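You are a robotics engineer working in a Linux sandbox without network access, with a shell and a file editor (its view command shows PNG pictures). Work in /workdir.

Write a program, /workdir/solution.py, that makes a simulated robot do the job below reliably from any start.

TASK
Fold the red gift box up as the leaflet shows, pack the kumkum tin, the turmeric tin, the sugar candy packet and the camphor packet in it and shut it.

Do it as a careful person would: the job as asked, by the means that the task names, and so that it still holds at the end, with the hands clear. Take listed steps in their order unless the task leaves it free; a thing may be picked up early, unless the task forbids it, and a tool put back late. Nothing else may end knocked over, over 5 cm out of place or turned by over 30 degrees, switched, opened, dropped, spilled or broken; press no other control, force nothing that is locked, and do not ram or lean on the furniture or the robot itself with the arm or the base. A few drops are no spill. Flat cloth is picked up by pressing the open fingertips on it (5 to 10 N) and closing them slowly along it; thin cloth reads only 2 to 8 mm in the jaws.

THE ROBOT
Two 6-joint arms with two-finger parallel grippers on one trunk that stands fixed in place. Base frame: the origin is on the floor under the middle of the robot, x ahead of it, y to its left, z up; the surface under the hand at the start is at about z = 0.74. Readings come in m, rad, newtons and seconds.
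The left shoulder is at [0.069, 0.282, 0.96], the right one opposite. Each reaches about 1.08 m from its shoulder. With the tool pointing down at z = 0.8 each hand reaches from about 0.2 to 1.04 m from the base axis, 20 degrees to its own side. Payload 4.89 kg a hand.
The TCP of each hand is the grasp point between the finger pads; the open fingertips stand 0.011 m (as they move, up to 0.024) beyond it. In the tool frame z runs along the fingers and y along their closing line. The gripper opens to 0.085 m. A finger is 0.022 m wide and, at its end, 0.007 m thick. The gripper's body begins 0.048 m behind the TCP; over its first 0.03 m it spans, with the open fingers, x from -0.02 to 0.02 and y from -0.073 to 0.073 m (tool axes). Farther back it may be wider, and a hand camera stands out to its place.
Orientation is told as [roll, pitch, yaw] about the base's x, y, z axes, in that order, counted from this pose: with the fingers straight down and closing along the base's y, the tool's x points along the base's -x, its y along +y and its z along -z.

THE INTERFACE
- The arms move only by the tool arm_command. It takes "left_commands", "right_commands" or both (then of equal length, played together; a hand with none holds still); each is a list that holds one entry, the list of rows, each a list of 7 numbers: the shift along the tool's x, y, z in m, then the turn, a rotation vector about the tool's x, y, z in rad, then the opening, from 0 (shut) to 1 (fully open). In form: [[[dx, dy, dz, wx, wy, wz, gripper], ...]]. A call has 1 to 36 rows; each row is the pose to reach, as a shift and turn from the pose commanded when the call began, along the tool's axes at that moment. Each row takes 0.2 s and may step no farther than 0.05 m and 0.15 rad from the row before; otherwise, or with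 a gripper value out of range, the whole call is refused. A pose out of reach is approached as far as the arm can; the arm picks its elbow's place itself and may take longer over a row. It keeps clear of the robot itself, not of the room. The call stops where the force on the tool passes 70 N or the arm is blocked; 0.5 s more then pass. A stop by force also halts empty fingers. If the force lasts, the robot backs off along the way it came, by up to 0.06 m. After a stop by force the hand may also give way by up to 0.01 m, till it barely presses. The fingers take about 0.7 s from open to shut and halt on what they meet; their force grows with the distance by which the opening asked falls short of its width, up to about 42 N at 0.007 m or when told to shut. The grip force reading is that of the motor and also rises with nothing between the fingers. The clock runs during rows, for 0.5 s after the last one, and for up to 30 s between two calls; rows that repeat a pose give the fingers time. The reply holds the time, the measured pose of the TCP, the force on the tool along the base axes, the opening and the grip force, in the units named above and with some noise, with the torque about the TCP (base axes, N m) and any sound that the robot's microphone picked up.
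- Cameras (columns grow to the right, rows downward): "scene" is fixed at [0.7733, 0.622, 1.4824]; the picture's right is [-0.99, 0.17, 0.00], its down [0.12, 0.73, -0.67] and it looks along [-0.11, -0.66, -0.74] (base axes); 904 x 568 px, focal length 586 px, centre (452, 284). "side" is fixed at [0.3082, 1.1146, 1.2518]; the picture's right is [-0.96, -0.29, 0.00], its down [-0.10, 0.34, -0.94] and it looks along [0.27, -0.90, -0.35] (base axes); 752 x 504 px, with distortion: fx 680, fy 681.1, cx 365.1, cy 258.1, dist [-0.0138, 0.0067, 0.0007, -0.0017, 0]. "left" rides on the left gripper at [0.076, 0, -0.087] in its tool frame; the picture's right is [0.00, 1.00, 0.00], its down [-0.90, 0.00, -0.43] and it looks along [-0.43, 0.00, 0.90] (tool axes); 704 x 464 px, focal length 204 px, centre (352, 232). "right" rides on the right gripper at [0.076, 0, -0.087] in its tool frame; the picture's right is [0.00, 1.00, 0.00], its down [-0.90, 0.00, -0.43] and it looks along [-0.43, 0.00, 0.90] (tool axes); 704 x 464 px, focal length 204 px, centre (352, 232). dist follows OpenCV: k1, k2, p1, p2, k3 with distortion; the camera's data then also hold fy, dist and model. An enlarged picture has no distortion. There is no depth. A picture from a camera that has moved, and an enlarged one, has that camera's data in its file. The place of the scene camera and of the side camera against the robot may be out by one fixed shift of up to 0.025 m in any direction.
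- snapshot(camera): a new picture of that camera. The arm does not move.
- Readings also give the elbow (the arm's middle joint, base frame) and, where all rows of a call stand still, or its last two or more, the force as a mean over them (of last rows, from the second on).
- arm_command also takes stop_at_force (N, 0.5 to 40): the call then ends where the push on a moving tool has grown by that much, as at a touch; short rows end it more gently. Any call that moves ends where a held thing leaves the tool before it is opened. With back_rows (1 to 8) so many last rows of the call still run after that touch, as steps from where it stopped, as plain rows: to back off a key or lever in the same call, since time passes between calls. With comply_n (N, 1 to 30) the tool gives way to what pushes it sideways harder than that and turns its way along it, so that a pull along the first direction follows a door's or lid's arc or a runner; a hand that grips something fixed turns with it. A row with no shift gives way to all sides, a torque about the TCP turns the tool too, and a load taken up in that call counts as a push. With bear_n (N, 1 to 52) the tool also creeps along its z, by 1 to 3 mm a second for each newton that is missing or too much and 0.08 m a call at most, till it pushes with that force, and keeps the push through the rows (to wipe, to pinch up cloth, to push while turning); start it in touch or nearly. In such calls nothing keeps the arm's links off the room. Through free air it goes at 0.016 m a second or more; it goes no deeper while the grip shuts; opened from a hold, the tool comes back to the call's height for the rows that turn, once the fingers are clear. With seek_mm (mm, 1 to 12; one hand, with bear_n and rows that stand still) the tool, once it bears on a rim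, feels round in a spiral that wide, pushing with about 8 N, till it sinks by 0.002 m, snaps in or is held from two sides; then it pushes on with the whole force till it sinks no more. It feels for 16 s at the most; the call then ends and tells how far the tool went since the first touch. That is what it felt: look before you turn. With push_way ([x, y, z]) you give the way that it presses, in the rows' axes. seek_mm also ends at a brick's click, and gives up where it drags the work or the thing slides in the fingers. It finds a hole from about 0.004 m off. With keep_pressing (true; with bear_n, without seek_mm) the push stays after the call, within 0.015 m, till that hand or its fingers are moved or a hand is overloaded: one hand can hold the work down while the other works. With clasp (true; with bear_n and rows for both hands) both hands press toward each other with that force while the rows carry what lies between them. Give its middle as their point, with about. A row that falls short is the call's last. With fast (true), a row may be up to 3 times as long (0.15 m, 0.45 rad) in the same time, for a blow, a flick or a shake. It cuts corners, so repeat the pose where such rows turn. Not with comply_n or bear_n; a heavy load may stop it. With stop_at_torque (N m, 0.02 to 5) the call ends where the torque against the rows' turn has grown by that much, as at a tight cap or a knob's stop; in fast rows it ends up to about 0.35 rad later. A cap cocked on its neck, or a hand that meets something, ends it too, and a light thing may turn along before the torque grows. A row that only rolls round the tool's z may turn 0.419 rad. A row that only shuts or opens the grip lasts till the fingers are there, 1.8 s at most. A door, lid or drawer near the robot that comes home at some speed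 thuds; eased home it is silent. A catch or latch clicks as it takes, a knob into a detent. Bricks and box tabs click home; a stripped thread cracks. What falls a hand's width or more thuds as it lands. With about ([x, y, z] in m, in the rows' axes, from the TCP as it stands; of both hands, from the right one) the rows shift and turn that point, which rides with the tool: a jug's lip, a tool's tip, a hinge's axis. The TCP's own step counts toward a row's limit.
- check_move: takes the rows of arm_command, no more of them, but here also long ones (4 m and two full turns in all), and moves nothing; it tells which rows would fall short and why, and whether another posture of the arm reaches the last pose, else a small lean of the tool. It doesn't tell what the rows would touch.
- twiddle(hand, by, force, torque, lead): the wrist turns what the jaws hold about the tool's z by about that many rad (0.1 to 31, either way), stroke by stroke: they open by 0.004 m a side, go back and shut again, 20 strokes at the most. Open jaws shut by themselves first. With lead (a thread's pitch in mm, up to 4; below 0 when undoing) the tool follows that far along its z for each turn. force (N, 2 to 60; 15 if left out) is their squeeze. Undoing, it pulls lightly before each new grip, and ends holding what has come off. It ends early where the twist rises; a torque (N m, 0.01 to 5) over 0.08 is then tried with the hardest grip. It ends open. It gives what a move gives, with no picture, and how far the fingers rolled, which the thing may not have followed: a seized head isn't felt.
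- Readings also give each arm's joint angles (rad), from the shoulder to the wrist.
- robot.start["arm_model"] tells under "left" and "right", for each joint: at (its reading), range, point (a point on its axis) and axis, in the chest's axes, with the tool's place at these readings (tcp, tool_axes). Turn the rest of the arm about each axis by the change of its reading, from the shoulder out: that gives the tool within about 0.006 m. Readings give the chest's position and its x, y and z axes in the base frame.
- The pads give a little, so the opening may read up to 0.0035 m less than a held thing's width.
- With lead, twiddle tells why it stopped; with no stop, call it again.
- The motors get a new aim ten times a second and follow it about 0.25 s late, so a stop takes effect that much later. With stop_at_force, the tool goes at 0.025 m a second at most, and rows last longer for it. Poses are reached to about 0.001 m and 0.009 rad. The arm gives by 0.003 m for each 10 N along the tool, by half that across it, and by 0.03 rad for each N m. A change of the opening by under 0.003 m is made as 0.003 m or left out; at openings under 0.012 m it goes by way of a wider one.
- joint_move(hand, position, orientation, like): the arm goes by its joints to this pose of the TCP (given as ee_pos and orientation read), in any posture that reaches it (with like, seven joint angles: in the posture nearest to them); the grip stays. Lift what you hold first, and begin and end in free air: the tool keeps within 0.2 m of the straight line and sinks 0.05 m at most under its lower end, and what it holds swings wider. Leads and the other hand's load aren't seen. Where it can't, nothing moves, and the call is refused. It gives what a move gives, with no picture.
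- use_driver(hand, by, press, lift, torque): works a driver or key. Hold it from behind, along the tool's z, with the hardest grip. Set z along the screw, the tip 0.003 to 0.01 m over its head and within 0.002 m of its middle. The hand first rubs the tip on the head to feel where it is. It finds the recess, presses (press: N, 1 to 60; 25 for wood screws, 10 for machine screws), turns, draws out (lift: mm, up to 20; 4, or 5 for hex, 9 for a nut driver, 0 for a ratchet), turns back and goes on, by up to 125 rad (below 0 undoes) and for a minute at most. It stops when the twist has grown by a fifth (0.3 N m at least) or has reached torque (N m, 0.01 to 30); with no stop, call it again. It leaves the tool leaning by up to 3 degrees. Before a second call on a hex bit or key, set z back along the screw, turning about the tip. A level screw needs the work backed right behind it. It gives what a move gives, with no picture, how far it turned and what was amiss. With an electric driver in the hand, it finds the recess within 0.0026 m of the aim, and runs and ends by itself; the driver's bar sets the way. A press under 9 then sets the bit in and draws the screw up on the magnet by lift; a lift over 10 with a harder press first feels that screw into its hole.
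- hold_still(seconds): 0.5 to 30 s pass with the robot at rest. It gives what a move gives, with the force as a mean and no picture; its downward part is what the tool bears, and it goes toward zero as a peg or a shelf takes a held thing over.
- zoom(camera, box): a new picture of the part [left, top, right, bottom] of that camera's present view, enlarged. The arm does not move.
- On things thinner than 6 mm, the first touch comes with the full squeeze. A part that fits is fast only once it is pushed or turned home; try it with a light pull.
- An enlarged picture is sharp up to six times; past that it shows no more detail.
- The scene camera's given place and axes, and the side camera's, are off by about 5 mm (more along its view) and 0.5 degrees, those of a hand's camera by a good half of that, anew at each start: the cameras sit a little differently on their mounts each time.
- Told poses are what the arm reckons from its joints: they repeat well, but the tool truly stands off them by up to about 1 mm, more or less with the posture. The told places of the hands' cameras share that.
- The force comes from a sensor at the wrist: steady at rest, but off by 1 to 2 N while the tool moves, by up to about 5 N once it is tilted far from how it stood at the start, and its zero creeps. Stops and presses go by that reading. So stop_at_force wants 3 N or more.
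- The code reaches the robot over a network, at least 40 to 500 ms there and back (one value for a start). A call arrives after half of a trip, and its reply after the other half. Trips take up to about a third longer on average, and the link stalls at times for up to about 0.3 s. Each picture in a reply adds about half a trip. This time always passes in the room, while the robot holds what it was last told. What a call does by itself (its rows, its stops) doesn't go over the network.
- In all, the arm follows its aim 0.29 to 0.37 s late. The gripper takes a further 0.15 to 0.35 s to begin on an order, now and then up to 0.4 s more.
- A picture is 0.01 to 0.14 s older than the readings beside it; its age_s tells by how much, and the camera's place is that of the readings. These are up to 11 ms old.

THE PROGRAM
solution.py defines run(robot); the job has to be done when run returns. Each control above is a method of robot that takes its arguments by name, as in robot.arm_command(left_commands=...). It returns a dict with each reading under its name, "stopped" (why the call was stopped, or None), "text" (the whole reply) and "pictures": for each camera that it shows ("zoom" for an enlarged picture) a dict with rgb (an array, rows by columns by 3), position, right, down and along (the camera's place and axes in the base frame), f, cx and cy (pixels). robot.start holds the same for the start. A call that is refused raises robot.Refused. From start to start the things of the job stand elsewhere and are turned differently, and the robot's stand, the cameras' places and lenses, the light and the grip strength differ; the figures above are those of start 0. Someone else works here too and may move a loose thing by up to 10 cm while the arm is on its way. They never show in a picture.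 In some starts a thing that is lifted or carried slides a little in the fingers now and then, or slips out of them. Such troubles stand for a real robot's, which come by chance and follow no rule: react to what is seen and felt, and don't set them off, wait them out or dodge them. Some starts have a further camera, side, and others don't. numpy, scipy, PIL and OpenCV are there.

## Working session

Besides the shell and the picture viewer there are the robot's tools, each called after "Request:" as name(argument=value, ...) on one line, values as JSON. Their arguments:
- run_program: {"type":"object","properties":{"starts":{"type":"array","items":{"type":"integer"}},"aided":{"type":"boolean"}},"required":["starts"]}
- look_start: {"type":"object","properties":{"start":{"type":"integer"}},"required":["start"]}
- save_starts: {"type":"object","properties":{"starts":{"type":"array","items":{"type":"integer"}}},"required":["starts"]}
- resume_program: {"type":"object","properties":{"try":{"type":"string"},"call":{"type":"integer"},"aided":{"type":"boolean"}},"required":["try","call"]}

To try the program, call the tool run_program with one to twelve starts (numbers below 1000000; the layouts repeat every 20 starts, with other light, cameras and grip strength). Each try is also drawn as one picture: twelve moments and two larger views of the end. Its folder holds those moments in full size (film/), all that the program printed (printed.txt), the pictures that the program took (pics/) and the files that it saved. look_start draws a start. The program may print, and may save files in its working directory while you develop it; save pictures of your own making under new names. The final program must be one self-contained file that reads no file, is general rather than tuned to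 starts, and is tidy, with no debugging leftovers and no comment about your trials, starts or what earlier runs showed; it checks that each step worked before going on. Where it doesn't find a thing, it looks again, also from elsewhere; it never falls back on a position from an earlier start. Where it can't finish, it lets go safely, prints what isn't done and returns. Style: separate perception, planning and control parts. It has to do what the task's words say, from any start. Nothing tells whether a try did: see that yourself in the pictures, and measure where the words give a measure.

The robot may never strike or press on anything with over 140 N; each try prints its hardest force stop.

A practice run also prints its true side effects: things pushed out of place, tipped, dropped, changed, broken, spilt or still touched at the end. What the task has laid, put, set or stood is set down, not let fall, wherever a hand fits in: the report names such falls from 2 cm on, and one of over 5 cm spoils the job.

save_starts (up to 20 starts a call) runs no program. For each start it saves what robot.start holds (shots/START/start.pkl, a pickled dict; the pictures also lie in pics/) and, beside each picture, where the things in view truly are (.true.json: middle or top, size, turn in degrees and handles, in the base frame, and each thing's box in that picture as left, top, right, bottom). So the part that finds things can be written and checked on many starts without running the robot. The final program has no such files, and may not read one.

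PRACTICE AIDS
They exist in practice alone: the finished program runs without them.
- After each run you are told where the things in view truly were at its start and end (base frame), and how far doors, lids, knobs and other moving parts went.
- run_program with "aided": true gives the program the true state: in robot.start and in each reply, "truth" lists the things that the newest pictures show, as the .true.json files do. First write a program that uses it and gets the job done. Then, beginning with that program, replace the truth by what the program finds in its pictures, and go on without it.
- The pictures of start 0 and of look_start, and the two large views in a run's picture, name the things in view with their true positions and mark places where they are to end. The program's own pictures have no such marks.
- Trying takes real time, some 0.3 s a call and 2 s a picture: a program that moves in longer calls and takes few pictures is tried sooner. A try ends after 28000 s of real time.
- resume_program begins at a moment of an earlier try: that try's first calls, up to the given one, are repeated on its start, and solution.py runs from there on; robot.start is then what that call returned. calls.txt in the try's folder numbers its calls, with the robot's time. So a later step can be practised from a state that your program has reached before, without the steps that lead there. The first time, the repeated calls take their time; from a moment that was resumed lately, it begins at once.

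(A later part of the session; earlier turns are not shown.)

```bash
cd /workdir; wc -l dev/*.py; cat dev/mk.sh; cat dev/job.py
```

```text
   209 dev/core.py
    59 dev/dbg.py
    27 dev/e1.py
    24 dev/e2.py
    16 dev/e3.py
    17 dev/e4.py
    18 dev/e5.py
    32 dev/f1.py
     9 dev/f10.py
    22 dev/f11.py
    19 dev/f12.py
    22 dev/f13.py
    18 dev/f14.py
    16 dev/f15.py
    27 dev/f2.py
    15 dev/f3.py
    27 dev/f4.py
    33 dev/f4b.py
    12 dev/f5.py
    10 dev/f6.py
    38 dev/f7.py
     9 dev/f8.py
     5 dev/f9.py
    17 dev/g1.py
    12 dev/g2.py
   101 dev/geo.py
    15 dev/h1.py
   545 dev/job.py
   105 dev/lib.py
    11 dev/p2.py
     8 dev/p3.py
    21 dev/paths.py
   254 dev/plan.py
    17 dev/rect.py
    80 dev/run.py
   431 dev/see.py
    30 dev/steps.py
  2331 total
#!/bin/bash
# [R=try:call] [L=last step] dev/mk.sh
cd /workdir; python3 - "$R" "$L" "$C" > tmp/res.py <<'PY'
import sys, json, glob, os
r, l, c = sys.argv[1:4]; o = {'cheat': 1} if c else {}
if l: o['last'] = int(l)
if r:
    t, n = r.split(':'); o['n'] = int(n); o['job'] = json.load(open(glob.glob(f'runs/{t}*/saves.json')[0]))[n]
print('RESUME =', o)
PY
cat tmp/res.py dev/core.py dev/see.py dev/plan.py dev/job.py dev/dbg.py dev/run.py > solution.py; python3 -m py_compile solution.py; cut -c1-60 tmp/res.py


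# ---------------------------------------------------------------- the job

class Step(NamedTuple):
    name: str
    action: Callable
    creases: tuple = ()


class Job:
    """The steps in the leaflet's order. Each ends with a check, raises Setback if that fails, and can be begun anew."""

    def __init__(self, robot):
        self.arms, self.eyes = Arms(robot), Eyes(robot)
        self.box, self.items, self.table = None, {}, None
        self.holding = None     # the hand that holds the box down, and its key
        self.load = None        # the item that is being carried, and its grasp
        self.lost = set()       # items that have to be looked for again
        self.views = []

    def steps(self):
        return [
            Step("find the things", self.survey),
            Step("lay the blank out", self.lay_out),
            Step("fold the front wall", self.fold_front, ("front",)),
            Step("fold the back wall", self.fold_back, ("back", "lid")),
            Step("move the box off the edge", self.slide_box),
            *[Step(f"fold the {hand} ears", partial(self.fold_ears, hand), (f"{hand} front ear", f"{hand} back ear"))
              for hand in ("right", "left")],
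            *[Step(f"fold and lock the {hand} side", partial(self.fold_side, hand), (f"{hand} outer",)) for hand in HANDS],
            *[Step(f"fold the {hand} wing", partial(self.fold_wing, hand), (f"{hand} wing",)) for hand in HANDS],
            *[Step(f"pack the {item.name}", partial(self.pack, item)) for item in SLOTS],
            Step("fold the flap", self.fold_flap, ("lid", "flap")),
            Step("shut the lid", self.shut_lid, ("lid", "flap"))]

    def attempt(self, step):
        """Tries a step up to four times; returns what went wrong the last time, or None if it worked."""
        trouble = None
        for _ in range(4):
            try:
                if trouble:
                    self.retreat()
                    if self.box:
                        self.look(*step.creases)
                step.action()
                return None
            except (Setback, self.arms.robot.Refused, ValueError) as error:
                trouble = f"{error}."
                print(f"Trying to {step.name}: {trouble}")
        return trouble

    def retreat(self):
        """Puts down what is carried and draws the hands back from the box, the holding one last."""
        if self.load and self.gripping(self.load[1]):
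            self.put_aside()
        elif self.load:
            self.lost.add(self.load[0])
        self.load = None
        for hand in self.free_hands():
            key = self.arms.key[hand]
            if self.arms.width(hand) > key.w + 3:
                key = key.but(w=min(STROKE, self.arms.width(hand) + 12))
            back = key.moved(*-45 * key.axes()[:, 2])
            self.arms.move({hand: [key] * 4 + [back, back.but(z=max(back.z, TABLE + 240))]}, step=25)
            if self.box:
                self.arms.move({hand: self.frame(hand).keys(PERCH.but(z=240))})
        self.release()

    # ---- moving and looking

    def frame(self, hand="right"):
        return Frame(self.box["x"], self.box["y"], FACING + wrap(self.box["yaw"] - FACING), SIGN[hand])

    def move(self, paths, **options):
        stopped = self.arms.move(paths, **options)
        if stopped and "stop_at_force" not in options:
            raise Setback(stopped)
        return stopped

    def go(self, hand, *keys, **options):
        return self.move({hand: self.frame(hand).keys(*keys)}, **options)

    def approach(self, hand, *keys):
        """Goes through free air to where a fine move begins."""
        self.go(hand, *keys, keys[-1])
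        self.arms.settle([hand])

    def felt(self, hand):
        """Where the hand is, in its box frame."""
        key = self.arms.measured(hand)
        return np.array([*self.frame(hand).local(key[:2]), key.z - TABLE])

    def free_hands(self):
        return [hand for hand in HANDS if not self.holding or hand != self.holding[0]]

    def perch(self, hands, z=PERCH.z):
        frames = {hand: self.frame(hand) if self.box.get("front") else self.frame(hand)._replace(yaw=FACING)
                  for hand in hands}
        self.move({hand: frame.keys(*[PERCH.but(z=z)] * 3) for hand, frame in frames.items()})
        self.arms.settle(hands)

    def look(self, *creases, hands=None, z=PERCH.z):
        """Finds the box again from beside it, and measures the named creases; returns how far it has moved."""
        hands = hands or self.free_hands()
        for height in (z, z + 130):
            self.perch(hands, height)
            self.views = [self.eyes.view(hand) for hand in hands]
            box = self.eyes.box(self.views, self.box, creases)
            if box:
                moved = np.linalg.norm(place_of(box) - place_of(self.box)) + 2 * abs(wrap(box["yaw"] - self.box["yaw"]))
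                self.box = box
                return moved
        raise Setback("the box isn't seen")

    def expect(self, angles, tolerance=20, **options):
        self.box.update(angles)
        self.look(*angles, **options)
        for name, angle in angles.items():
            if abs(self.box[name] - angle) > tolerance:
                raise Setback(f"the {name} stands at {self.box[name]:.0f} degrees")

    def hold(self, hand, key):
        """One hand presses the box on the table while the other works."""
        if self.holding == (hand, key) and self.arms.force(hand)[2] > 9:
            return
        self.release()
        for _ in range(3):
            self.go(hand, key.drawn_up(100 - key.z))
            if self.look(hands=[OTHER[hand]]) < 8:
                break
        self.holding = (hand, key)
        self.approach(hand, key.moved(z=8))
        self.go(hand, *[key.moved(z=-8.5)] * 2, step=6)
        if self.arms.force(hand)[2] < 5:
            raise Setback("the holding hand feels no box")

    def release(self):
        if self.holding:
            hand, key = self.holding
            self.holding = None
            self.go(hand, key.moved(z=10), key.drawn_up(100 - key.z), PERCH)

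    # ---- making ready

    def survey(self):
        views = []
        for x, y, turn in ((520, 200, 0), (680, 300, 90), (460, 330, -30), (760, 170, 20)):
            self.move({hand: [Key(x, -s * y, TABLE + 325, -180 + s * turn, w=STROKE)] * 4 for hand, s in SIGN.items()})
            views = views[-2:] + [self.eyes.view(hand) for hand in HANDS]
            self.box = self.eyes.find_blank(views) if len(views) > 2 else None
            self.table = self.table or self.box and self.eyes.table(views, self.box)
            if self.box and self.table:
                for item in ITEMS:
                    self.items[item] = self.eyes.find_item(item, views, self.box, self.table) or self.items.get(item)
                if all(self.items.values()):
                    self.perch(HANDS)
                    self.box = self.eyes.find_blank(views + [self.eyes.view(hand) for hand in HANDS]) or self.box
                    return
        raise Setback("not everything is seen")

    def lay_out(self):
        """Clears the middle of the table and slides the blank there, its front wall over the edge."""
        for _ in range(14):
            blocking = [item for item, state in self.items.items()
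                        if distance_to_route(place_of(state), self.box, self.table) < 300 or abs(state["y"]) < 280]
            goal = laid_out(self.table)
            ahead, aside = self.frame().point(24, -HALF_Y) - goal.point(24, -HALF_Y)
            if blocking:
                self.park(min(blocking, key=lambda item: self.grasp(item, False).cost))
            elif abs(ahead) > 6 or abs(aside) > 12 or abs(wrap(self.box["yaw"] - FACING)) > 4:
                self.slide_blank()
            else:
                return
        raise Setback("the blank doesn't come to its place")

    def slide_blank(self):
        self.look()
        plan = plan_stroke(self.box, self.table)
        if not plan:
            return self.drag_blank()
        self.move({hand: [key.moved(z=70)] * 3 for hand, key in plan[0].items()})
        box = self.eyes.box([self.eyes.view(hand) for hand in HANDS], self.box)
        if box and np.linalg.norm(place_of(box) - place_of(self.box)) < 5 and abs(box["yaw"] - self.box["yaw"]) < 2:
            beside, paths = plan
            self.move({hand: [key.moved(z=8)] * 2 for hand, key in beside.items()})
            self.arms.settle(HANDS)
            self.move({hand: [key.moved(z=-1.5)] * 2 for hand, key in beside.items()}, step=2)
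            level = {hand: self.arms.measured(hand).z - TABLE + 0.3 for hand in HANDS}
            self.move({hand: [key.moved(z=level[hand]) for key in [beside[hand], *keys, keys[-1]]]
                       for hand, keys in paths.items()}, step=10, turn=4)
            ends = {hand: np.array(keys[-1][:2]) for hand, keys in paths.items()}
            self.move({hand: [keys[-1].moved(*0.025 * (ends[hand] - ends[OTHER[hand]]), z) for z in (2, 70)]
                       for hand, keys in paths.items()})
            moved = Frame(*(ends["left"] + ends["right"]) / 2, self.box["yaw"] + paths["left"][-1].cam - beside["left"].cam)
            self.box.update(x=moved.x, y=moved.y, yaw=moved.yaw)
        self.look()

    def drag_blank(self):
        """Where no notches can be used, one fingertip presses on the floor and draws the blank to the middle."""
        hand = "left" if self.box["y"] > 0 else "right"
        key = Key(*self.frame().point(0, 30), TABLE + CARD, -180)
        shift = turning_place(self.table) - self.frame().point(*HUB)
        self.move({OTHER[hand]: [self.arms.key[OTHER[hand]].but(y=330 * SIGN[hand])], hand: [key.moved(z=70), key.moved(z=8)]})
        self.move({hand: [key.moved(z=-2), key.moved(z=-2), key.moved(*shift, -2), key.moved(*shift, 20)]}, step=12)
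        self.box.update(x=self.box["x"] + shift[0], y=self.box["y"] + shift[1])
        self.look()

    # ---- carrying

    def grasp(self, item, packing):
        others = [other.footprint(state) for other, state in self.items.items() if other is not item]
        if self.box.get("front"):
            others.append(AROUND_BOX.footprint(self.box))
        return plan_grasp(item, self.items[item], np.vstack(others), self.table, packing)

    def pick(self, item, packing):
        """Takes the item and lifts it; returns the grasp, or None if it can't be taken as packing needs it."""
        for _ in range(7):
            rough = self.grasp(item, packing)
            if packing and not rough.possible:
                return None
            hand = rough.hand
            self.move({hand: [rough.key.moved(z=95)] * 2})
            self.arms.settle([hand])
            view = self.eyes.view(hand)
            state = self.eyes.item(item, [self.eyes.closer(view, self.items[item], 70)], self.items[item])
            if not state:
                self.items[item] = self.eyes.find_item(item, [view], self.box, self.table) or self.seek(item)
                continue
            self.items[item] = state
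            grasp = self.grasp(item, packing)
            if grasp.hand != hand or abs(grasp.key.cam - rough.key.cam) > 45 or math.dist(grasp.key[:2], rough.key[:2]) > 25:
                continue
            self.move({hand: [grasp.key.moved(z=28)]})
            if not self.move({hand: [grasp.key]}, stop_at_force=8):
                key = grasp.key.but(w=grasp.size - 6)
                self.move({hand: [key] * 5})
                if self.gripping(grasp) and not self.arms.move({hand: [key.moved(z=35)] * 3}, step=15, carrying=True):
                    self.load = (item, grasp._replace(key=key))
                    return self.load[1]
            opened = self.arms.key[hand].but(w=grasp.key.w)
            self.move({hand: [opened] * 4 + [grasp.key.moved(z=95)]})
        raise Setback(f"the {item.name} can't be gripped")

    def gripping(self, grasp):
        return abs(self.arms.width(grasp.hand) - grasp.size + 1) < 3.5

    def seek(self, item):
        """Looks for an item from several places."""
        for x, y in ((130, 340), (330, 340), (230, 220)):
            self.move({hand: [self.arms.key[hand].but(z=TABLE + 280)] +
                       [Key(self.table.edge + x, -SIGN[hand] * y, TABLE + 280, -180, w=STROKE)] * 3
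                       for hand in self.free_hands()})
            state = self.eyes.find_item(item, [self.eyes.view(hand) for hand in self.free_hands()], self.box, self.table)
            if state:
                return state
        raise Setback(f"the {item.name} isn't seen")

    def set_down(self, hand, key, leeway=20):
        """Lowers what the hand carries till it stands, and lets go, unless it meets something too far above key."""
        self.move({hand: [key.moved(z=-1.5)]}, stop_at_force=5, carrying=True)
        if not self.gripping(self.load[1]):
            raise Setback(f"the {self.load[0].name} slipped")
        if self.arms.measured(hand).z > key.z + leeway:
            raise Setback(f"the {self.load[0].name} met something")
        key = self.arms.key[hand].but(w=self.arms.width(hand) + 3.6)
        self.move({hand: [key] * 5})
        self.load = None
        self.move({hand: [key.drawn_up(85)]}, step=25)

    def put_aside(self):
        item, grasp = self.load
        key = plan_parking(grasp, [state for other, state in self.items.items() if other is not item], self.box, self.table)
        height = key.z + (OVER_WALL if self.box.get("front") else 35)
        self.move({grasp.hand: [self.arms.key[grasp.hand].but(z=height), key.but(z=height), key.moved(z=20)]},
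                  step=35, carrying=True)
        self.items[item] = {"x": key.x, "y": key.y, "yaw": self.items[item]["yaw"] + key.cam - grasp.key.cam}
        self.set_down(grasp.hand, key)

    def park(self, item):
        self.pick(item, False)
        self.put_aside()

    # ---- folding

    def fold_front(self):
        if self.box.get("front", 0) < 20:
            self.lay_out()
        self.hold("left", HOLD_BLANK)
        below = front_key(0)
        self.approach("right", below.moved(y=-14, z=75), below.moved(y=-14, z=25))
        if self.go("right", below.moved(y=-14, z=-5), below.moved(y=-4, z=-5), stop_at_force=12):
            self.table = self.table._replace(edge=self.table.edge - 8)
            raise Setback("the table is in the way under the front wall")
        self.go("right", *[front_key(angle) for angle in range(0, 139, 6)], step=10)
        self.go("right", front_key(146), front_key(154), front_key(161), front_key(168), step=2)
        self.arms.wait(4)
        force = np.linalg.norm(self.arms.force("right"))
        self.go("right", *[front_key(angle) for angle in range(145, 69, -15)],
                front_key(70).moved(y=-10), front_key(70).moved(y=-10, z=60))
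        self.box.update({"right front ear": -38, "left front ear": -38})
        self.release()
        self.expect({"front": 92})
        if force < 8:
            raise Setback("the front wall wasn't felt")

    def feel_edge(self, hand, key, axis):
        """Sets a finger on the table beside an edge of the blank and presses it against that edge.
        That corrects the box's place along the axis; returns the height of the table as this hand reads it."""
        self.approach(hand, key(0, -9, 70), key(0, -9, 8))
        self.go(hand, *[key(0, -9, -2)] * 2, step=2)
        height = self.felt(hand)[2] - 0.4
        for _ in range(3):
            self.go(hand, *[key(0, 2.5, height)] * 2, step=4)
            shift = np.eye(2)[axis] * (self.felt(hand)[axis] - key(0, 0, 0)[axis])
            if shift[axis] > 5:
                break
            self.box["x"], self.box["y"] = self.frame(hand).point(*shift)
            if shift[axis] > -1.5:
                return height
        raise Setback("the blank's edge isn't where it was seen")

    def lift_back(self):
        self.hold("left", HOLD_AHEAD)
        height = self.feel_edge("right", back_edge_key, 1)
        self.go("right", back_edge_key(0, 1.7, height), back_edge_key(2, 1.8, height),
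                back_edge_key(7, 2.0, height, lx=11), back_edge_key(13, 2.2, height, lx=23), step=10)
        self.go("right", back_edge_key(13, 2.2, height, -88, 23), back_under_key(13.5, height, 38), turn=3)
        self.go("right", *[back_under_key(angle, height, 38) for angle in (16, 19, 22, 26, 30, 35, *range(40, 95, 6))], step=25)
        clear = back_under_key(30).moved(y=10)
        self.go("right", *[back_under_key(angle) for angle in range(80, 29, -10)], clear, clear.moved(z=90))
        self.release()
        self.expect({"back": 38}, 18)

    def fold_back(self):
        if self.box.get("back", 0) < 20:
            self.lift_back()
        self.hold("left", HOLD_SIDE)
        clear = back_under_key(20).moved(y=10)
        self.go("right", clear.but(x=150, z=170), clear.moved(z=90), clear, *[back_under_key(angle) for angle in range(30, 131, 10)])
        self.go("right", back_key(130, 120), back_key(130), step=25)
        self.go("right", back_key(145), back_key(157), back_key(169), step=2)
        self.arms.wait(5)
        force = np.linalg.norm(self.arms.force("right"))
        off = back_key(100, 50).but(ly=25)
        self.go("right", back_key(135), off, off.moved(y=50, z=10), off.moved(200, 70, 40).but(w=0, ly=0, cam=-120))
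        self.box.update({"right back ear": -28, "left back ear": -28, "back": 92})
        self.release()
        self.expect({"back": 92, "lid": 0}, 15)
        if force < 8:
            raise Setback("the back wall wasn't felt")

    def slide_box(self):
        """Takes the box by its front wall and slides it to where it is finished."""
        goal = Frame(*work_place(self.table), FACING)
        if math.dist(place_of(self.box), goal[:2]) > 15:
            key = Key(0, -HALF_Y, 22, 0, w=44)
            self.go("right", key.but(z=100), key.but(z=70, w=44))
            if self.go("right", key, stop_at_force=8):
                raise Setback("the fingers don't get over the front wall")
            self.go("right", *[key.but(w=0)] * 5)
            self.move({"right": goal.keys(*[key.but(w=0)] * 3)}, step=12)
            self.box.update(x=goal.x, y=goal.y, yaw=goal.yaw)
            self.go("right", *[key] * 5, key.but(z=100))
            self.look()
        if math.dist(place_of(self.box), goal[:2]) > 15:
            raise Setback("the box hasn't come to its place")

    def fold_ears(self, hand):
        self.hold(OTHER[hand], HOLD_FLOOR)
        for end in (-1, 1):
            outside = ear_key(end, 0).but(y=end * 116)
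            self.approach(hand, outside.but(x=175, y=end * 70, z=70), outside.but(x=175, z=30), outside)
            self.go(hand, ear_key(end, 0), ear_key(end, 20), step=15)
            self.go(hand, *[ear_key(end, angle) for angle in np.linspace(35, 158, 9)], step=25)
            self.arms.wait(1)
            self.go(hand, *[ear_key(end, angle) for angle in (130, 105, 80)], ear_key(end, 80).but(x=175, z=30))
        for end in (1, -1) if hand == "left" else ():
            key = upright_key(end)
            self.go(hand, key.but(x=175, y=end * 95), key.but(y=end * 95), key, key,
                    key.but(y=end * 90), key.but(x=175, y=end * 90))
        self.expect({f"{hand} front ear": 87, f"{hand} back ear": 87}, 45)

    def fold_side(self, hand):
        self.hold(OTHER[hand], HOLD_FLOOR)
        standing = self.box.get(f"{hand} outer", 0) > 75
        if not standing:
            self.roll_side(hand)
        self.lock_side(hand, standing)
        self.box.update({f"{hand} top": 90, f"{hand} inner": 90})
        self.expect({f"{hand} outer": 90})

    def roll_side(self, hand):
        if self.box.get(f"{hand} outer", 0) > 20:
            height, below = 1.5, side_under_key(16.5, 1.5)
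            self.approach(hand, below.moved(x=20, z=90), below.moved(x=20), below)
        else:
            height = self.feel_edge(hand, side_edge_key, 0)
            self.go(hand, side_edge_key(0, 1.7, height), side_edge_key(3, 1.8, height),
                    side_edge_key(10, 2.2, height, ly=-11), side_edge_key(16, 2.8, height, ly=-26), step=10)
            self.go(hand, side_edge_key(16, 2.8, height, -178, -26), side_under_key(16.5, height), turn=3)
        self.go(hand, *[side_under_key(angle, height) for angle in range(18, 91, 6)],
                *[side_turn_key(turn) for turn in range(0, 91, 15)], step=15)
        self.go(hand, *[side_over_key(angle) for angle in range(-80, 6, 14)],
                *[side_roll_key(angle) for angle in range(10, 71, 15)], step=15)

    def lock_side(self, hand, from_above):
        """Pinches the inner wall home, lets go while bearing down so that the tabs find their slots, and presses them in."""
        clicks, pinch = self.arms.clicks, Key(89, -4, 14, -90, 0, -6)
        for _ in range(2):
            if from_above:
                self.go(hand, *[pinch.but(x=84, z=75, w=36)] * 3, pinch.but(x=84, w=36), step=20)
            self.go(hand, *[pinch.but(x=x) for x in (84, 85, 86, 86)])
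            for _ in range(6):
                self.go(hand, pinch, pinch.but(z=24), step=2)
                if self.arms.width(hand) < 12.5:
                    break
            self.go(hand, *[pinch.but(z=12)] * 3, *[pinch.but(z=12, w=26)] * 4, pinch.but(z=75, w=26),
                    *[pinch.but(z=75)] * 2, pinch.but(x=88, z=65))
            self.go(hand, *[pinch.but(x=88, z=51)] * 3, step=5)
            self.go(hand, pinch.but(z=90))
            if self.arms.clicks >= clicks + 2:
                return
            from_above = True
        raise Setback("the tabs didn't click")

    # ---- packing

    def inspect(self, item):
        """Looks into the box; returns whether the item is there. Till it is seen again it counts as lost."""
        self.lost.add(item)
        self.look()
        state = self.eyes.packed(item, [self.eyes.closer(view, self.box, 110) for view in self.views], self.box)
        if state:
            self.items[item] = state
            self.lost.remove(item)
        return bool(state)

    def pack(self, item):
        self.release()
        if item in self.lost and not self.inspect(item):
            self.items[item] = self.seek(item)
            self.lost.remove(item)
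        for _ in range(4):
            outline = self.frame().local(item.footprint(self.items[item]))
            if not self.items[item].get("z"):
                self.put_in(item)
            elif item in PUSHED_TO and (outline[:, 0] / PUSHED_TO[item]).min() < 0.88:
                self.push_aside(item, outline)
            else:
                return
            if not self.inspect(item):
                raise Setback(f"the {item.name} isn't seen in the box")

    def put_in(self, item):
        grasp = self.pick(item, True)
        if not grasp:
            self.park(item)
            grasp = self.pick(item, True)
        if not grasp:
            raise Setback(f"there is no room to grip the {item.name}")
        _, hand, key, *_ = grasp
        slot = SLOTS[item]
        key = slot.but(x=slot.x * SIGN[hand], z=key.z - TABLE + CARD, w=key.w)
        over = key.moved(z=OVER_WALL - CARD)
        passing = over.but(y=-40)
        self.go(hand, passing.but(x=230, z=key.z + 32), passing.but(x=160), passing, over, over, step=35, carrying=True)
        self.arms.settle([hand])
        self.set_down(hand, self.frame(hand).key(key), 9)

    def push_aside(self, item, outline):
        """A fingertip pushes a packet toward its side wall, out of the tins' way."""
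        hand = "right" if PUSHED_TO[item] > 0 else "left"
        self.hold(OTHER[hand], HOLD_RIM)
        key = Key((outline[:, 0] * SIGN[hand]).min() - 7, outline[:, 1].mean(), 15, -90, -9, -13, 0, 0, -11.5)
        self.approach(hand, key.but(y=key.y - 18, z=90), key.moved(y=-5, z=20))
        self.go(hand, key, *[key.but(x=abs(PUSHED_TO[item]))] * 2, stop_at_force=10)
        key = key.but(x=self.felt(hand)[0] - 4)
        self.go(hand, key, key.moved(-5, -18, 80))
        self.release()

    # ---- shutting

    def fold_wing(self, hand):
        self.hold(OTHER[hand], HOLD_MIDDLE)
        behind = wing_key(0)
        self.go(hand, behind.but(x=175, y=0, z=115), behind.but(x=175, y=85), behind.moved(y=12))
        self.go(hand, *[wing_key(angle) for angle in (*range(0, 151, 15), 162)], step=20)
        self.arms.wait(2)
        self.go(hand, *[wing_key(angle) for angle in (140, 115, 90)], wing_key(90).but(x=150))
        self.release()
        self.expect({f"{hand} wing": 88}, 25)

    def fold_flap(self):
        """A shut gripper bears on the flap's upright edge, tips the lid forward and folds the flap under its push."""
        if self.box.get("flap", 0) > 30:
            return
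        self.hold("left", HOLD_RIM_WIDE)
        self.look("lid", z=280)
        edge = flap_key(180 - self.box["back"] - self.box["lid"], 0, FLAP, -5, 6).moved(y=-1.5)
        self.go("right", edge.moved(z=40), edge.moved(z=4))
        self.go("right", *[edge.moved(z=-2.5)] * 2, step=3)
        self.go("right", *[flap_key(rise, angle, FLAP - press, ly, 6) for rise, angle, press, ly in (
            (84, 3, 3, -9), (78, 6, 4, -14), (79, 15, 6, -16), (82, 30, 4, -16), (84, 45, 2, -16),
            (85, 60, 0, -14), (85, 75, 0, -12), (85, 90, 0, -9))], step=4)
        self.arms.wait(1)
        off = flap_key(87, 50, FLAP, -10, 6)
        self.go("right", flap_key(87, 70, FLAP, -10, 6), off, off.moved(z=15), off.moved(z=50))
        self.release()
        self.expect({"flap": 48}, 20)

    def shut_lid(self):
        self.hold("left", HOLD_RIM_WIDE)
        rise = min(87, 180 - self.box["back"] - self.box["lid"])
        if rise > 25:
            over = fork_key(rise, 55, 36, 3, 12)
            self.approach("right", over.but(z=255), over.moved(z=30))
            if self.go("right", over, *[fork_key(min(rise, pose[0]), *pose[1:]) for pose in (
                    (87, 80, 34, 10, 10), (82, 95, 30, 20, 2), (65, 106, 28, 28), (45, 118, 28, 33), (32, 122, 28, 35),
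                    (24, 120, 28, 35), (20, 113, 28, 35), (16, 106, 25, 35))], step=6, stop_at_force=15):
                raise Setback("the flap doesn't go in")
        press = Key(-25, -36, 84, 0, 0, -10, 42, 0, -21)
        if rise <= 25:
            self.approach("right", press.but(z=130))
        self.go("right", press, press, press.but(z=56), stop_at_force=15)
        if self.felt("right")[2] > 61:
            raise Setback("the lid doesn't go down")
        self.arms.wait(3)
        self.go("right", press.but(z=64), press.but(z=120), step=15)
        self.release()
        self.expect({"lid": 90, "flap": 90}, 10)


def run(robot):
    job = Job(robot)
    steps = job.steps()
    for index, step in enumerate(steps):
        trouble = job.attempt(step)
        if trouble:
            with contextlib.suppress(Setback, robot.Refused):
                job.retreat()
            print("Not done:", "; ".join(step.name for step in steps[index:]) + ".")
            return
    print("The box is folded, packed and shut.")
```

```bash
cd /workdir; cat dev/plan.py
```

```text
# ---------------------------------------------------------------- planning
# Keys are in the box frame (x to the right along the front wall, y toward the lid) and for the right hand;
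# the left hand takes them mirrored.

SIGN = {"right": 1, "left": -1}
OTHER = {"right": "left", "left": "right"}
FACING = -90.0          # the box's yaw when its front wall faces the robot
OVERHANG = 21.0         # how far the flat front wall is to stand out over the table's edge
HUB = (0.0, 46.0)       # the middle of the smallest circle round the flat blank
OVER_WALL = 72.0        # how high an item is carried to pass the walls

AROUND_BOX = Item("room round the box", "red", 2 * HALF_X + 50, 2 * HALF_Y + 30, WALL)

PERCH = Key(200, -45, 170)
HOLD_BLANK = Key(10, 15, CARD, -90, 32, 12).on_lowest_corner()
HOLD_AHEAD = Key(0, -20, CARD, -90, 25, -12).on_lowest_corner()
HOLD_SIDE = Key(140, -20, CARD, -90, 42, -8).on_lowest_corner()
HOLD_FLOOR = Key(48, -5, CARD, 0, 10, -8).on_lowest_corner()
HOLD_MIDDLE = Key(12, -20, CARD, -90, 10, -8).on_lowest_corner()
HOLD_RIM = Key(87, -18, 61, 0, 34, 0, 50, -11)
HOLD_RIM_WIDE = HOLD_RIM.but(y=-8, lx=22, w=70)

# Where each item is set down, with the lean that takes the hand past the standing lid and wings,
# and where a packet's inner face is then pushed to, out of the tins' way.
SLOTS = {SUGAR: Key(23, -3, 0, ly=-19), CAMPHOR: Key(-28, -5, 0, ly=-18),
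         TURMERIC: Key(-5, 26, 0, ly=-26), KUMKUM: Key(-5, -22, 0, ly=-11)}
PUSHED_TO = {SUGAR: 26.0, CAMPHOR: -35.0}


def place_of(state):
    return np.array([state["x"], state["y"]])


def shoulder(hand):
    """The upright axis about which the arm turns."""
    return np.array([60.0, -420.0 * SIGN[hand]])


def strain(hand, key, table):
    """By how much the forearm's end would be too far from the shoulder, too near it or too near the wall,
    or the wrist rolled too far."""
    tool = key.axes()[:, 2]
    wrist = key.tcp() - 242 * tool - [*shoulder(hand), 960]
    heading = math.degrees(math.atan2(wrist[1], wrist[0]) - SIGN[hand] * math.asin(134 / max(np.hypot(*wrist[:2]), 134)))
    aside = np.array([-sin(heading), cos(heading), 0])
    link = np.cross(tool, aside)
    forearm = wrist - 100 * link / np.linalg.norm(link) - 134 * SIGN[hand] * aside
    span = np.linalg.norm(forearm)
    return max(0.0, span - 800, 162 - span, table.end + 70 - shoulder(hand)[1] - forearm[1],
               abs(key.cam + 180 - heading) - 165)


def lifting_strain(hand, key, table):
    return max(strain(hand, key.moved(z=z), table) for z in (0, 95))


def work_place(table):
    """Where the box is finished: so far from the trunk and from the wall that the hands can lean in from both sides."""
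    return np.array([max(530.0, table.edge + HALF_Y + WALL - OVERHANG), max(0.0, table.end + 600)])


def laid_out(table):
    """The flat blank's frame for folding: so far to the right that the right hand reaches its far edge."""
    frames = [Frame(table.edge + HALF_Y + WALL - OVERHANG, y, FACING) for y in np.arange(work_place(table)[1], -151, -10)]
    return min(frames, key=lambda frame: strain("right", frame.key(back_edge_key(0, -9, 70)), table))


def turning_place(table, depth=205.0):
    return np.array([table.edge + depth, 0.0])


def distance_to_route(points, box, table):
    """How far points are from the way that the blank's hub goes."""
    stations = [Frame(box["x"], box["y"], box["yaw"]).point(*HUB), turning_place(table),
                laid_out(table).point(*HUB), work_place(table)]
    route = np.linspace(stations, np.roll(stations, 1, 0), 12).reshape(-1, 2)
    return np.linalg.norm(np.asarray(points)[..., None, :] - route, axis=-1).min(-1)


def plan_stroke(box, table):
    """Two shut grippers, in opposite notches between ears and side walls, slide and turn the blank toward its place.
    Returns each hand's key beside its notch and its keys from there on, or None if no pair of notches will do."""
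    start, goal = Frame(box["x"], box["y"], box["yaw"]), laid_out(table)
    wanted, plans = wrap(goal.yaw - start.yaw), []
    for sx, sy, depth, part in itertools.product((1, -1), (1, -1), (205, 175, 145), (1, 0.8, 0.6, 0.4)):
        line = wrap(start.yaw + math.degrees(math.atan2(69.5 * sy, 145.5 * sx)) + 90)
        turn = part * float(np.clip(wanted, -70 - line, 70 - line))
        if abs(line) > 70 or turn * wanted < 0 or abs(turn) < min(abs(wanted), 5):
            continue
        frames = [start]
        if abs(wanted) > 20:
            frames += [Frame(*(turning_place(table, depth) - turn2(yaw) @ HUB), yaw)
                       for yaw in start.yaw + np.linspace(0, turn, 2 + int(abs(turn) / 8))]
        if turn == wanted:
            frames.append(goal._replace(yaw=start.yaw + turn))
        cam = 90 * round((-180 - start.yaw - turn / 2) / 90)
        x, y = (146, 70) if cam % 180 else (151, 65)
        beside = {hand: start.key(Key(s * sx * (x + 9), s * sy * (y + 9), 0, cam)) for hand, s in SIGN.items()}
        paths = {hand: [frame.key(Key(s * sx * x, s * sy * y, 0, cam)) for frame in frames] for hand, s in SIGN.items()}
        cost = 3 * abs(wanted - turn) + max(abs(line), abs(line + turn)) + 15 * (sx * sy * turn > 0) - depth / 10
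        plans.append((cost, beside, paths))
    for _, beside, paths in sorted(plans, key=lambda plan: plan[0]):
        if all(key.x > table.edge + 8 and not strain(hand, key.moved(z=70), table)
               for hand in HANDS for key in [beside[hand], *paths[hand]]):
            return beside, paths
    return None


class Grasp(NamedTuple):
    cost: float
    hand: str
    key: Key
    size: float
    possible: bool


def plan_grasp(item, state, obstacles, table, packing):
    """The best way to take the item. For packing it has to be by the short side, and with its slot's lean."""
    hand = "left" if state["y"] > 0 else "right"
    toward = math.degrees(math.atan2(*(shoulder(hand) - place_of(state))[::-1]))
    middle, plans = wrap(toward + 180) - 180 - 15 * SIGN[hand], []
    for turn, lean in itertools.product(range(0, 360, 15 if item.round else 180 if packing else 90),
                                        (-SLOTS[item].ly,) if packing else (13, 26, 39)):
        cam = middle + wrap(state["yaw"] + turn - middle)
        size = item.length if turn % 180 else item.width
        key = Key(*place_of(state), TABLE + state.get("z", 0.0) + (17 if item.round else 11), cam,
                  lean * cos(cam), lean * sin(cam), min(size + 16, STROKE))
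        beside = np.abs((obstacles - place_of(state)) @ turn2(cam)) - [14, key.w / 2 + 11]
        room, short = min(8.0, beside.max(1).min(initial=99)), lifting_strain(hand, key, table)
        cost = abs(wrap(cam - toward)) / 30 - room + (size - item.width) / 10 + lean + 50 * (short > 0) + short
        plans.append(Grasp(cost, hand, key, size, not short and room > 2))
    return min(plans)


def plan_parking(grasp, others, box, table):
    """The key that sets a held item down on a free spot beside the work, turned so that it is easy to take again."""
    lean = math.hypot(grasp.key.lx, grasp.key.ly)
    keys = [grasp.key.but(x=table.edge + x, y=-SIGN[grasp.hand] * y, cam=-180, lx=-lean, ly=0)
            for x in range(70, 361, 15) for y in range(330, 481, 15)]
    spots = np.array([key[:2] for key in keys])
    crowd = np.linalg.norm(spots[:, None] - np.reshape([place_of(other) for other in others], (-1, 2)), axis=-1)
    cost = (np.linalg.norm(spots - grasp.key[:2], axis=1) + 20 * np.maximum(120 - crowd, 0).sum(1)
            + 20 * np.maximum(335 - distance_to_route(spots, box, table), 0)
            + [100 * (lifting_strain(grasp.hand, key, table) + strain(grasp.hand, key.but(lx=-28), table)) for key in keys])
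    return keys[cost.argmin()]


def front_key(angle):
    """A shut gripper lifts the overhanging front wall from below, then bears on its outside."""
    lean = np.interp(angle, [0, 60], [17, 24])
    if angle < 66:
        y = -HALF_Y - 55 * cos(angle) - 1.5 * sin(angle) + 15 * sin(lean) + 2.5 * cos(lean)
        z = 1.5 + 55 * sin(angle) - 1.5 * cos(angle) - 15 * cos(lean) + 2.5 * sin(lean)
    else:
        r = np.interp(angle, [130, 144], [42, 45])
        y, z = -HALF_Y - r * cos(angle) - 1.5 * sin(angle), 1.5 + r * sin(angle) - 1.5 * cos(angle)
    return Key(24, y, z, -90, 10, -lean, 0, -11, -4)


BACK = WALL + LID + FLAP


def back_edge_key(angle, press, height, cam=-84, lx=0):
    """One finger presses on the far edge of the blank, to lift it by friction."""
    r = BACK - press
    return Key(-25, HALF_Y + r * cos(angle) + 1.5 * sin(angle), height + r * sin(angle), cam, lx, 0, 60, 11, 35)


def back_under_key(angle, height=1.5, x=30):
    """The other finger, lowered by a lean, takes the lifted edge over and swings it up."""
    if angle > 90:
        r = BACK - 20
        y, z = r * cos(angle) + 2.5 * sin(angle), 1.5 + r * sin(angle) - 1.5 * cos(angle)
    else:
        r = BACK - 1
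        y = r * cos(angle) + 1.5 * sin(angle) + 2.5
        z = height + r * sin(angle) - np.interp(angle, [14, 30, 70, 90], [27, 24, 16, 14])
    return Key(x, HALF_Y + y, z, -93, 23, 0, 60, 11, -35)


def back_key(angle, r=45):
    """Both fingers bear on the back wall's outside."""
    return Key(0, HALF_Y + r * cos(angle) + 1.5 * sin(angle), 1.5 + r * sin(angle) - 1.5 * cos(angle), -90, 0, 12, 60, 11)


def tab_key(crease, wall, end, angle, r, swing, z):
    """A shut gripper, leaning in from the side, swings an upright tab of the front (end -1) or back (end 1) in."""
    m = 1.5 + 11 * abs(cos(angle - swing)) + 4 * abs(sin(angle - swing)) + np.interp(angle, [0, 20], [2.5, 0])
    return Key(crease + r * cos(angle) + m * sin(angle), end * (wall - r * sin(angle) + m * cos(angle)), z,
               -90 - end * swing, 55 * cos(swing), -end * 55 * sin(swing))


def ear_key(end, angle):
    return tab_key(90, 56.8, end, angle, np.interp(angle, [0, 80, 120], [28, 30, 37]),
                   np.interp(angle, [50, 140], [0, 15 + 3 * end]), 17)


def wing_key(angle):
    return tab_key(82, HALF_Y, 1, angle, np.interp(angle, [80, 120], [30, 35]), np.interp(angle, [50, 140], [0, 20]), 102)


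def upright_key(end):
    """Pushes the front or back wall, which folding an ear has drawn outward, upright again."""
    return Key(70, end * 66, 36, -87 + end * 13, 53, 3 + end * 13)


def side_edge_key(angle, press, height, cam=-173, ly=0):
    """As back_edge_key, at the outer edge of a side."""
    r = SIDE - 1 - press
    return Key(HALF_X + r * cos(angle) + 1.5 * sin(angle), 16, height + r * sin(angle), cam, 0, ly, 44, 11, 27)


def side_under_key(angle, height):
    r, depth = SIDE - 2, np.interp(angle, [16, 30, 70, 90], [24, 22, 16, 14])
    lx = np.interp(angle, [25, 70], [0, 22])
    x = HALF_X + r * cos(angle) + 1.5 * sin(angle) + 2.5 * (angle < 60) - depth * sin(min(lx, 90 - angle))
    return Key(x, np.interp(angle, [35, 80], [-32, -44]), height + r * sin(angle) - depth * cos(lx),
               np.interp(angle, [60, 85], [-183, -180]), lx, np.interp(angle, [35, 80], [-26, -6]), 44, 11, -27)


def side_turn_key(turn):
    """Behind the upright side the gripper turns, so that one finger comes to bear on it and one stands off."""
    w = 44 + 8 * turn / 90
    return Key(96 + (11 * cos(turn) + 3.5 * sin(turn)) * cos(25), 2 - turn / 15, 94, turn - 180, 25, -6, w, 0, w / 2 + 3)


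def side_over_key(angle):
    """That finger lays the inner wall over toward the box; 0 is level."""
    return Key(91 - 44 * cos(angle) - 2 * sin(angle), -4, 56.5 - 44 * sin(angle) + 2 * cos(angle), -90, 25, -6, 52, 0, 31)


def side_roll_key(angle):
    """The closing fingers roll the inner wall down against the outer one."""
    r, lx = np.interp(angle, [0, 90], [39, 41]), np.interp(angle, [0, 30, 60, 85], [25, 20, 12, 0])
    x = 86.4 - r * cos(angle) - 1.5 * sin(angle)
    w = (95 - x) / cos(lx)
    return Key(x, -4, 56.5 - r * sin(angle) + 1.5 * cos(angle), -90, lx, -6, w, 0, w / 2)


def flap_key(rise, angle, r, ly=0, ox=0):
    """A point on the flap's outside, r from its crease, with the lid raised by rise and the flap folded by angle."""
    dip = angle - rise
    return Key(-30, HALF_Y - LID * cos(rise) - r * cos(dip) - 1.5 * sin(dip),
               56.8 + LID * sin(rise) - r * sin(dip) + 1.5 * cos(dip), -90, 0, ly, 0, ox)


def fork_key(rise, angle, r, back, gap=0):
    """The open fingers straddle the crease between lid and flap, and so steer both."""
    front = flap_key(rise, angle, r)
    dy = HALF_Y - (LID - back) * cos(rise) + (1.5 + gap) * sin(rise) - front.y
    dz = 56.8 + (LID - back) * sin(rise) + (1.5 + gap) * cos(rise) - front.z
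    return Key(-25, front.y + dy / 2, front.z + dz / 2, 0, 0, -math.degrees(math.atan2(dz, dy)), math.hypot(dy, dz))
```

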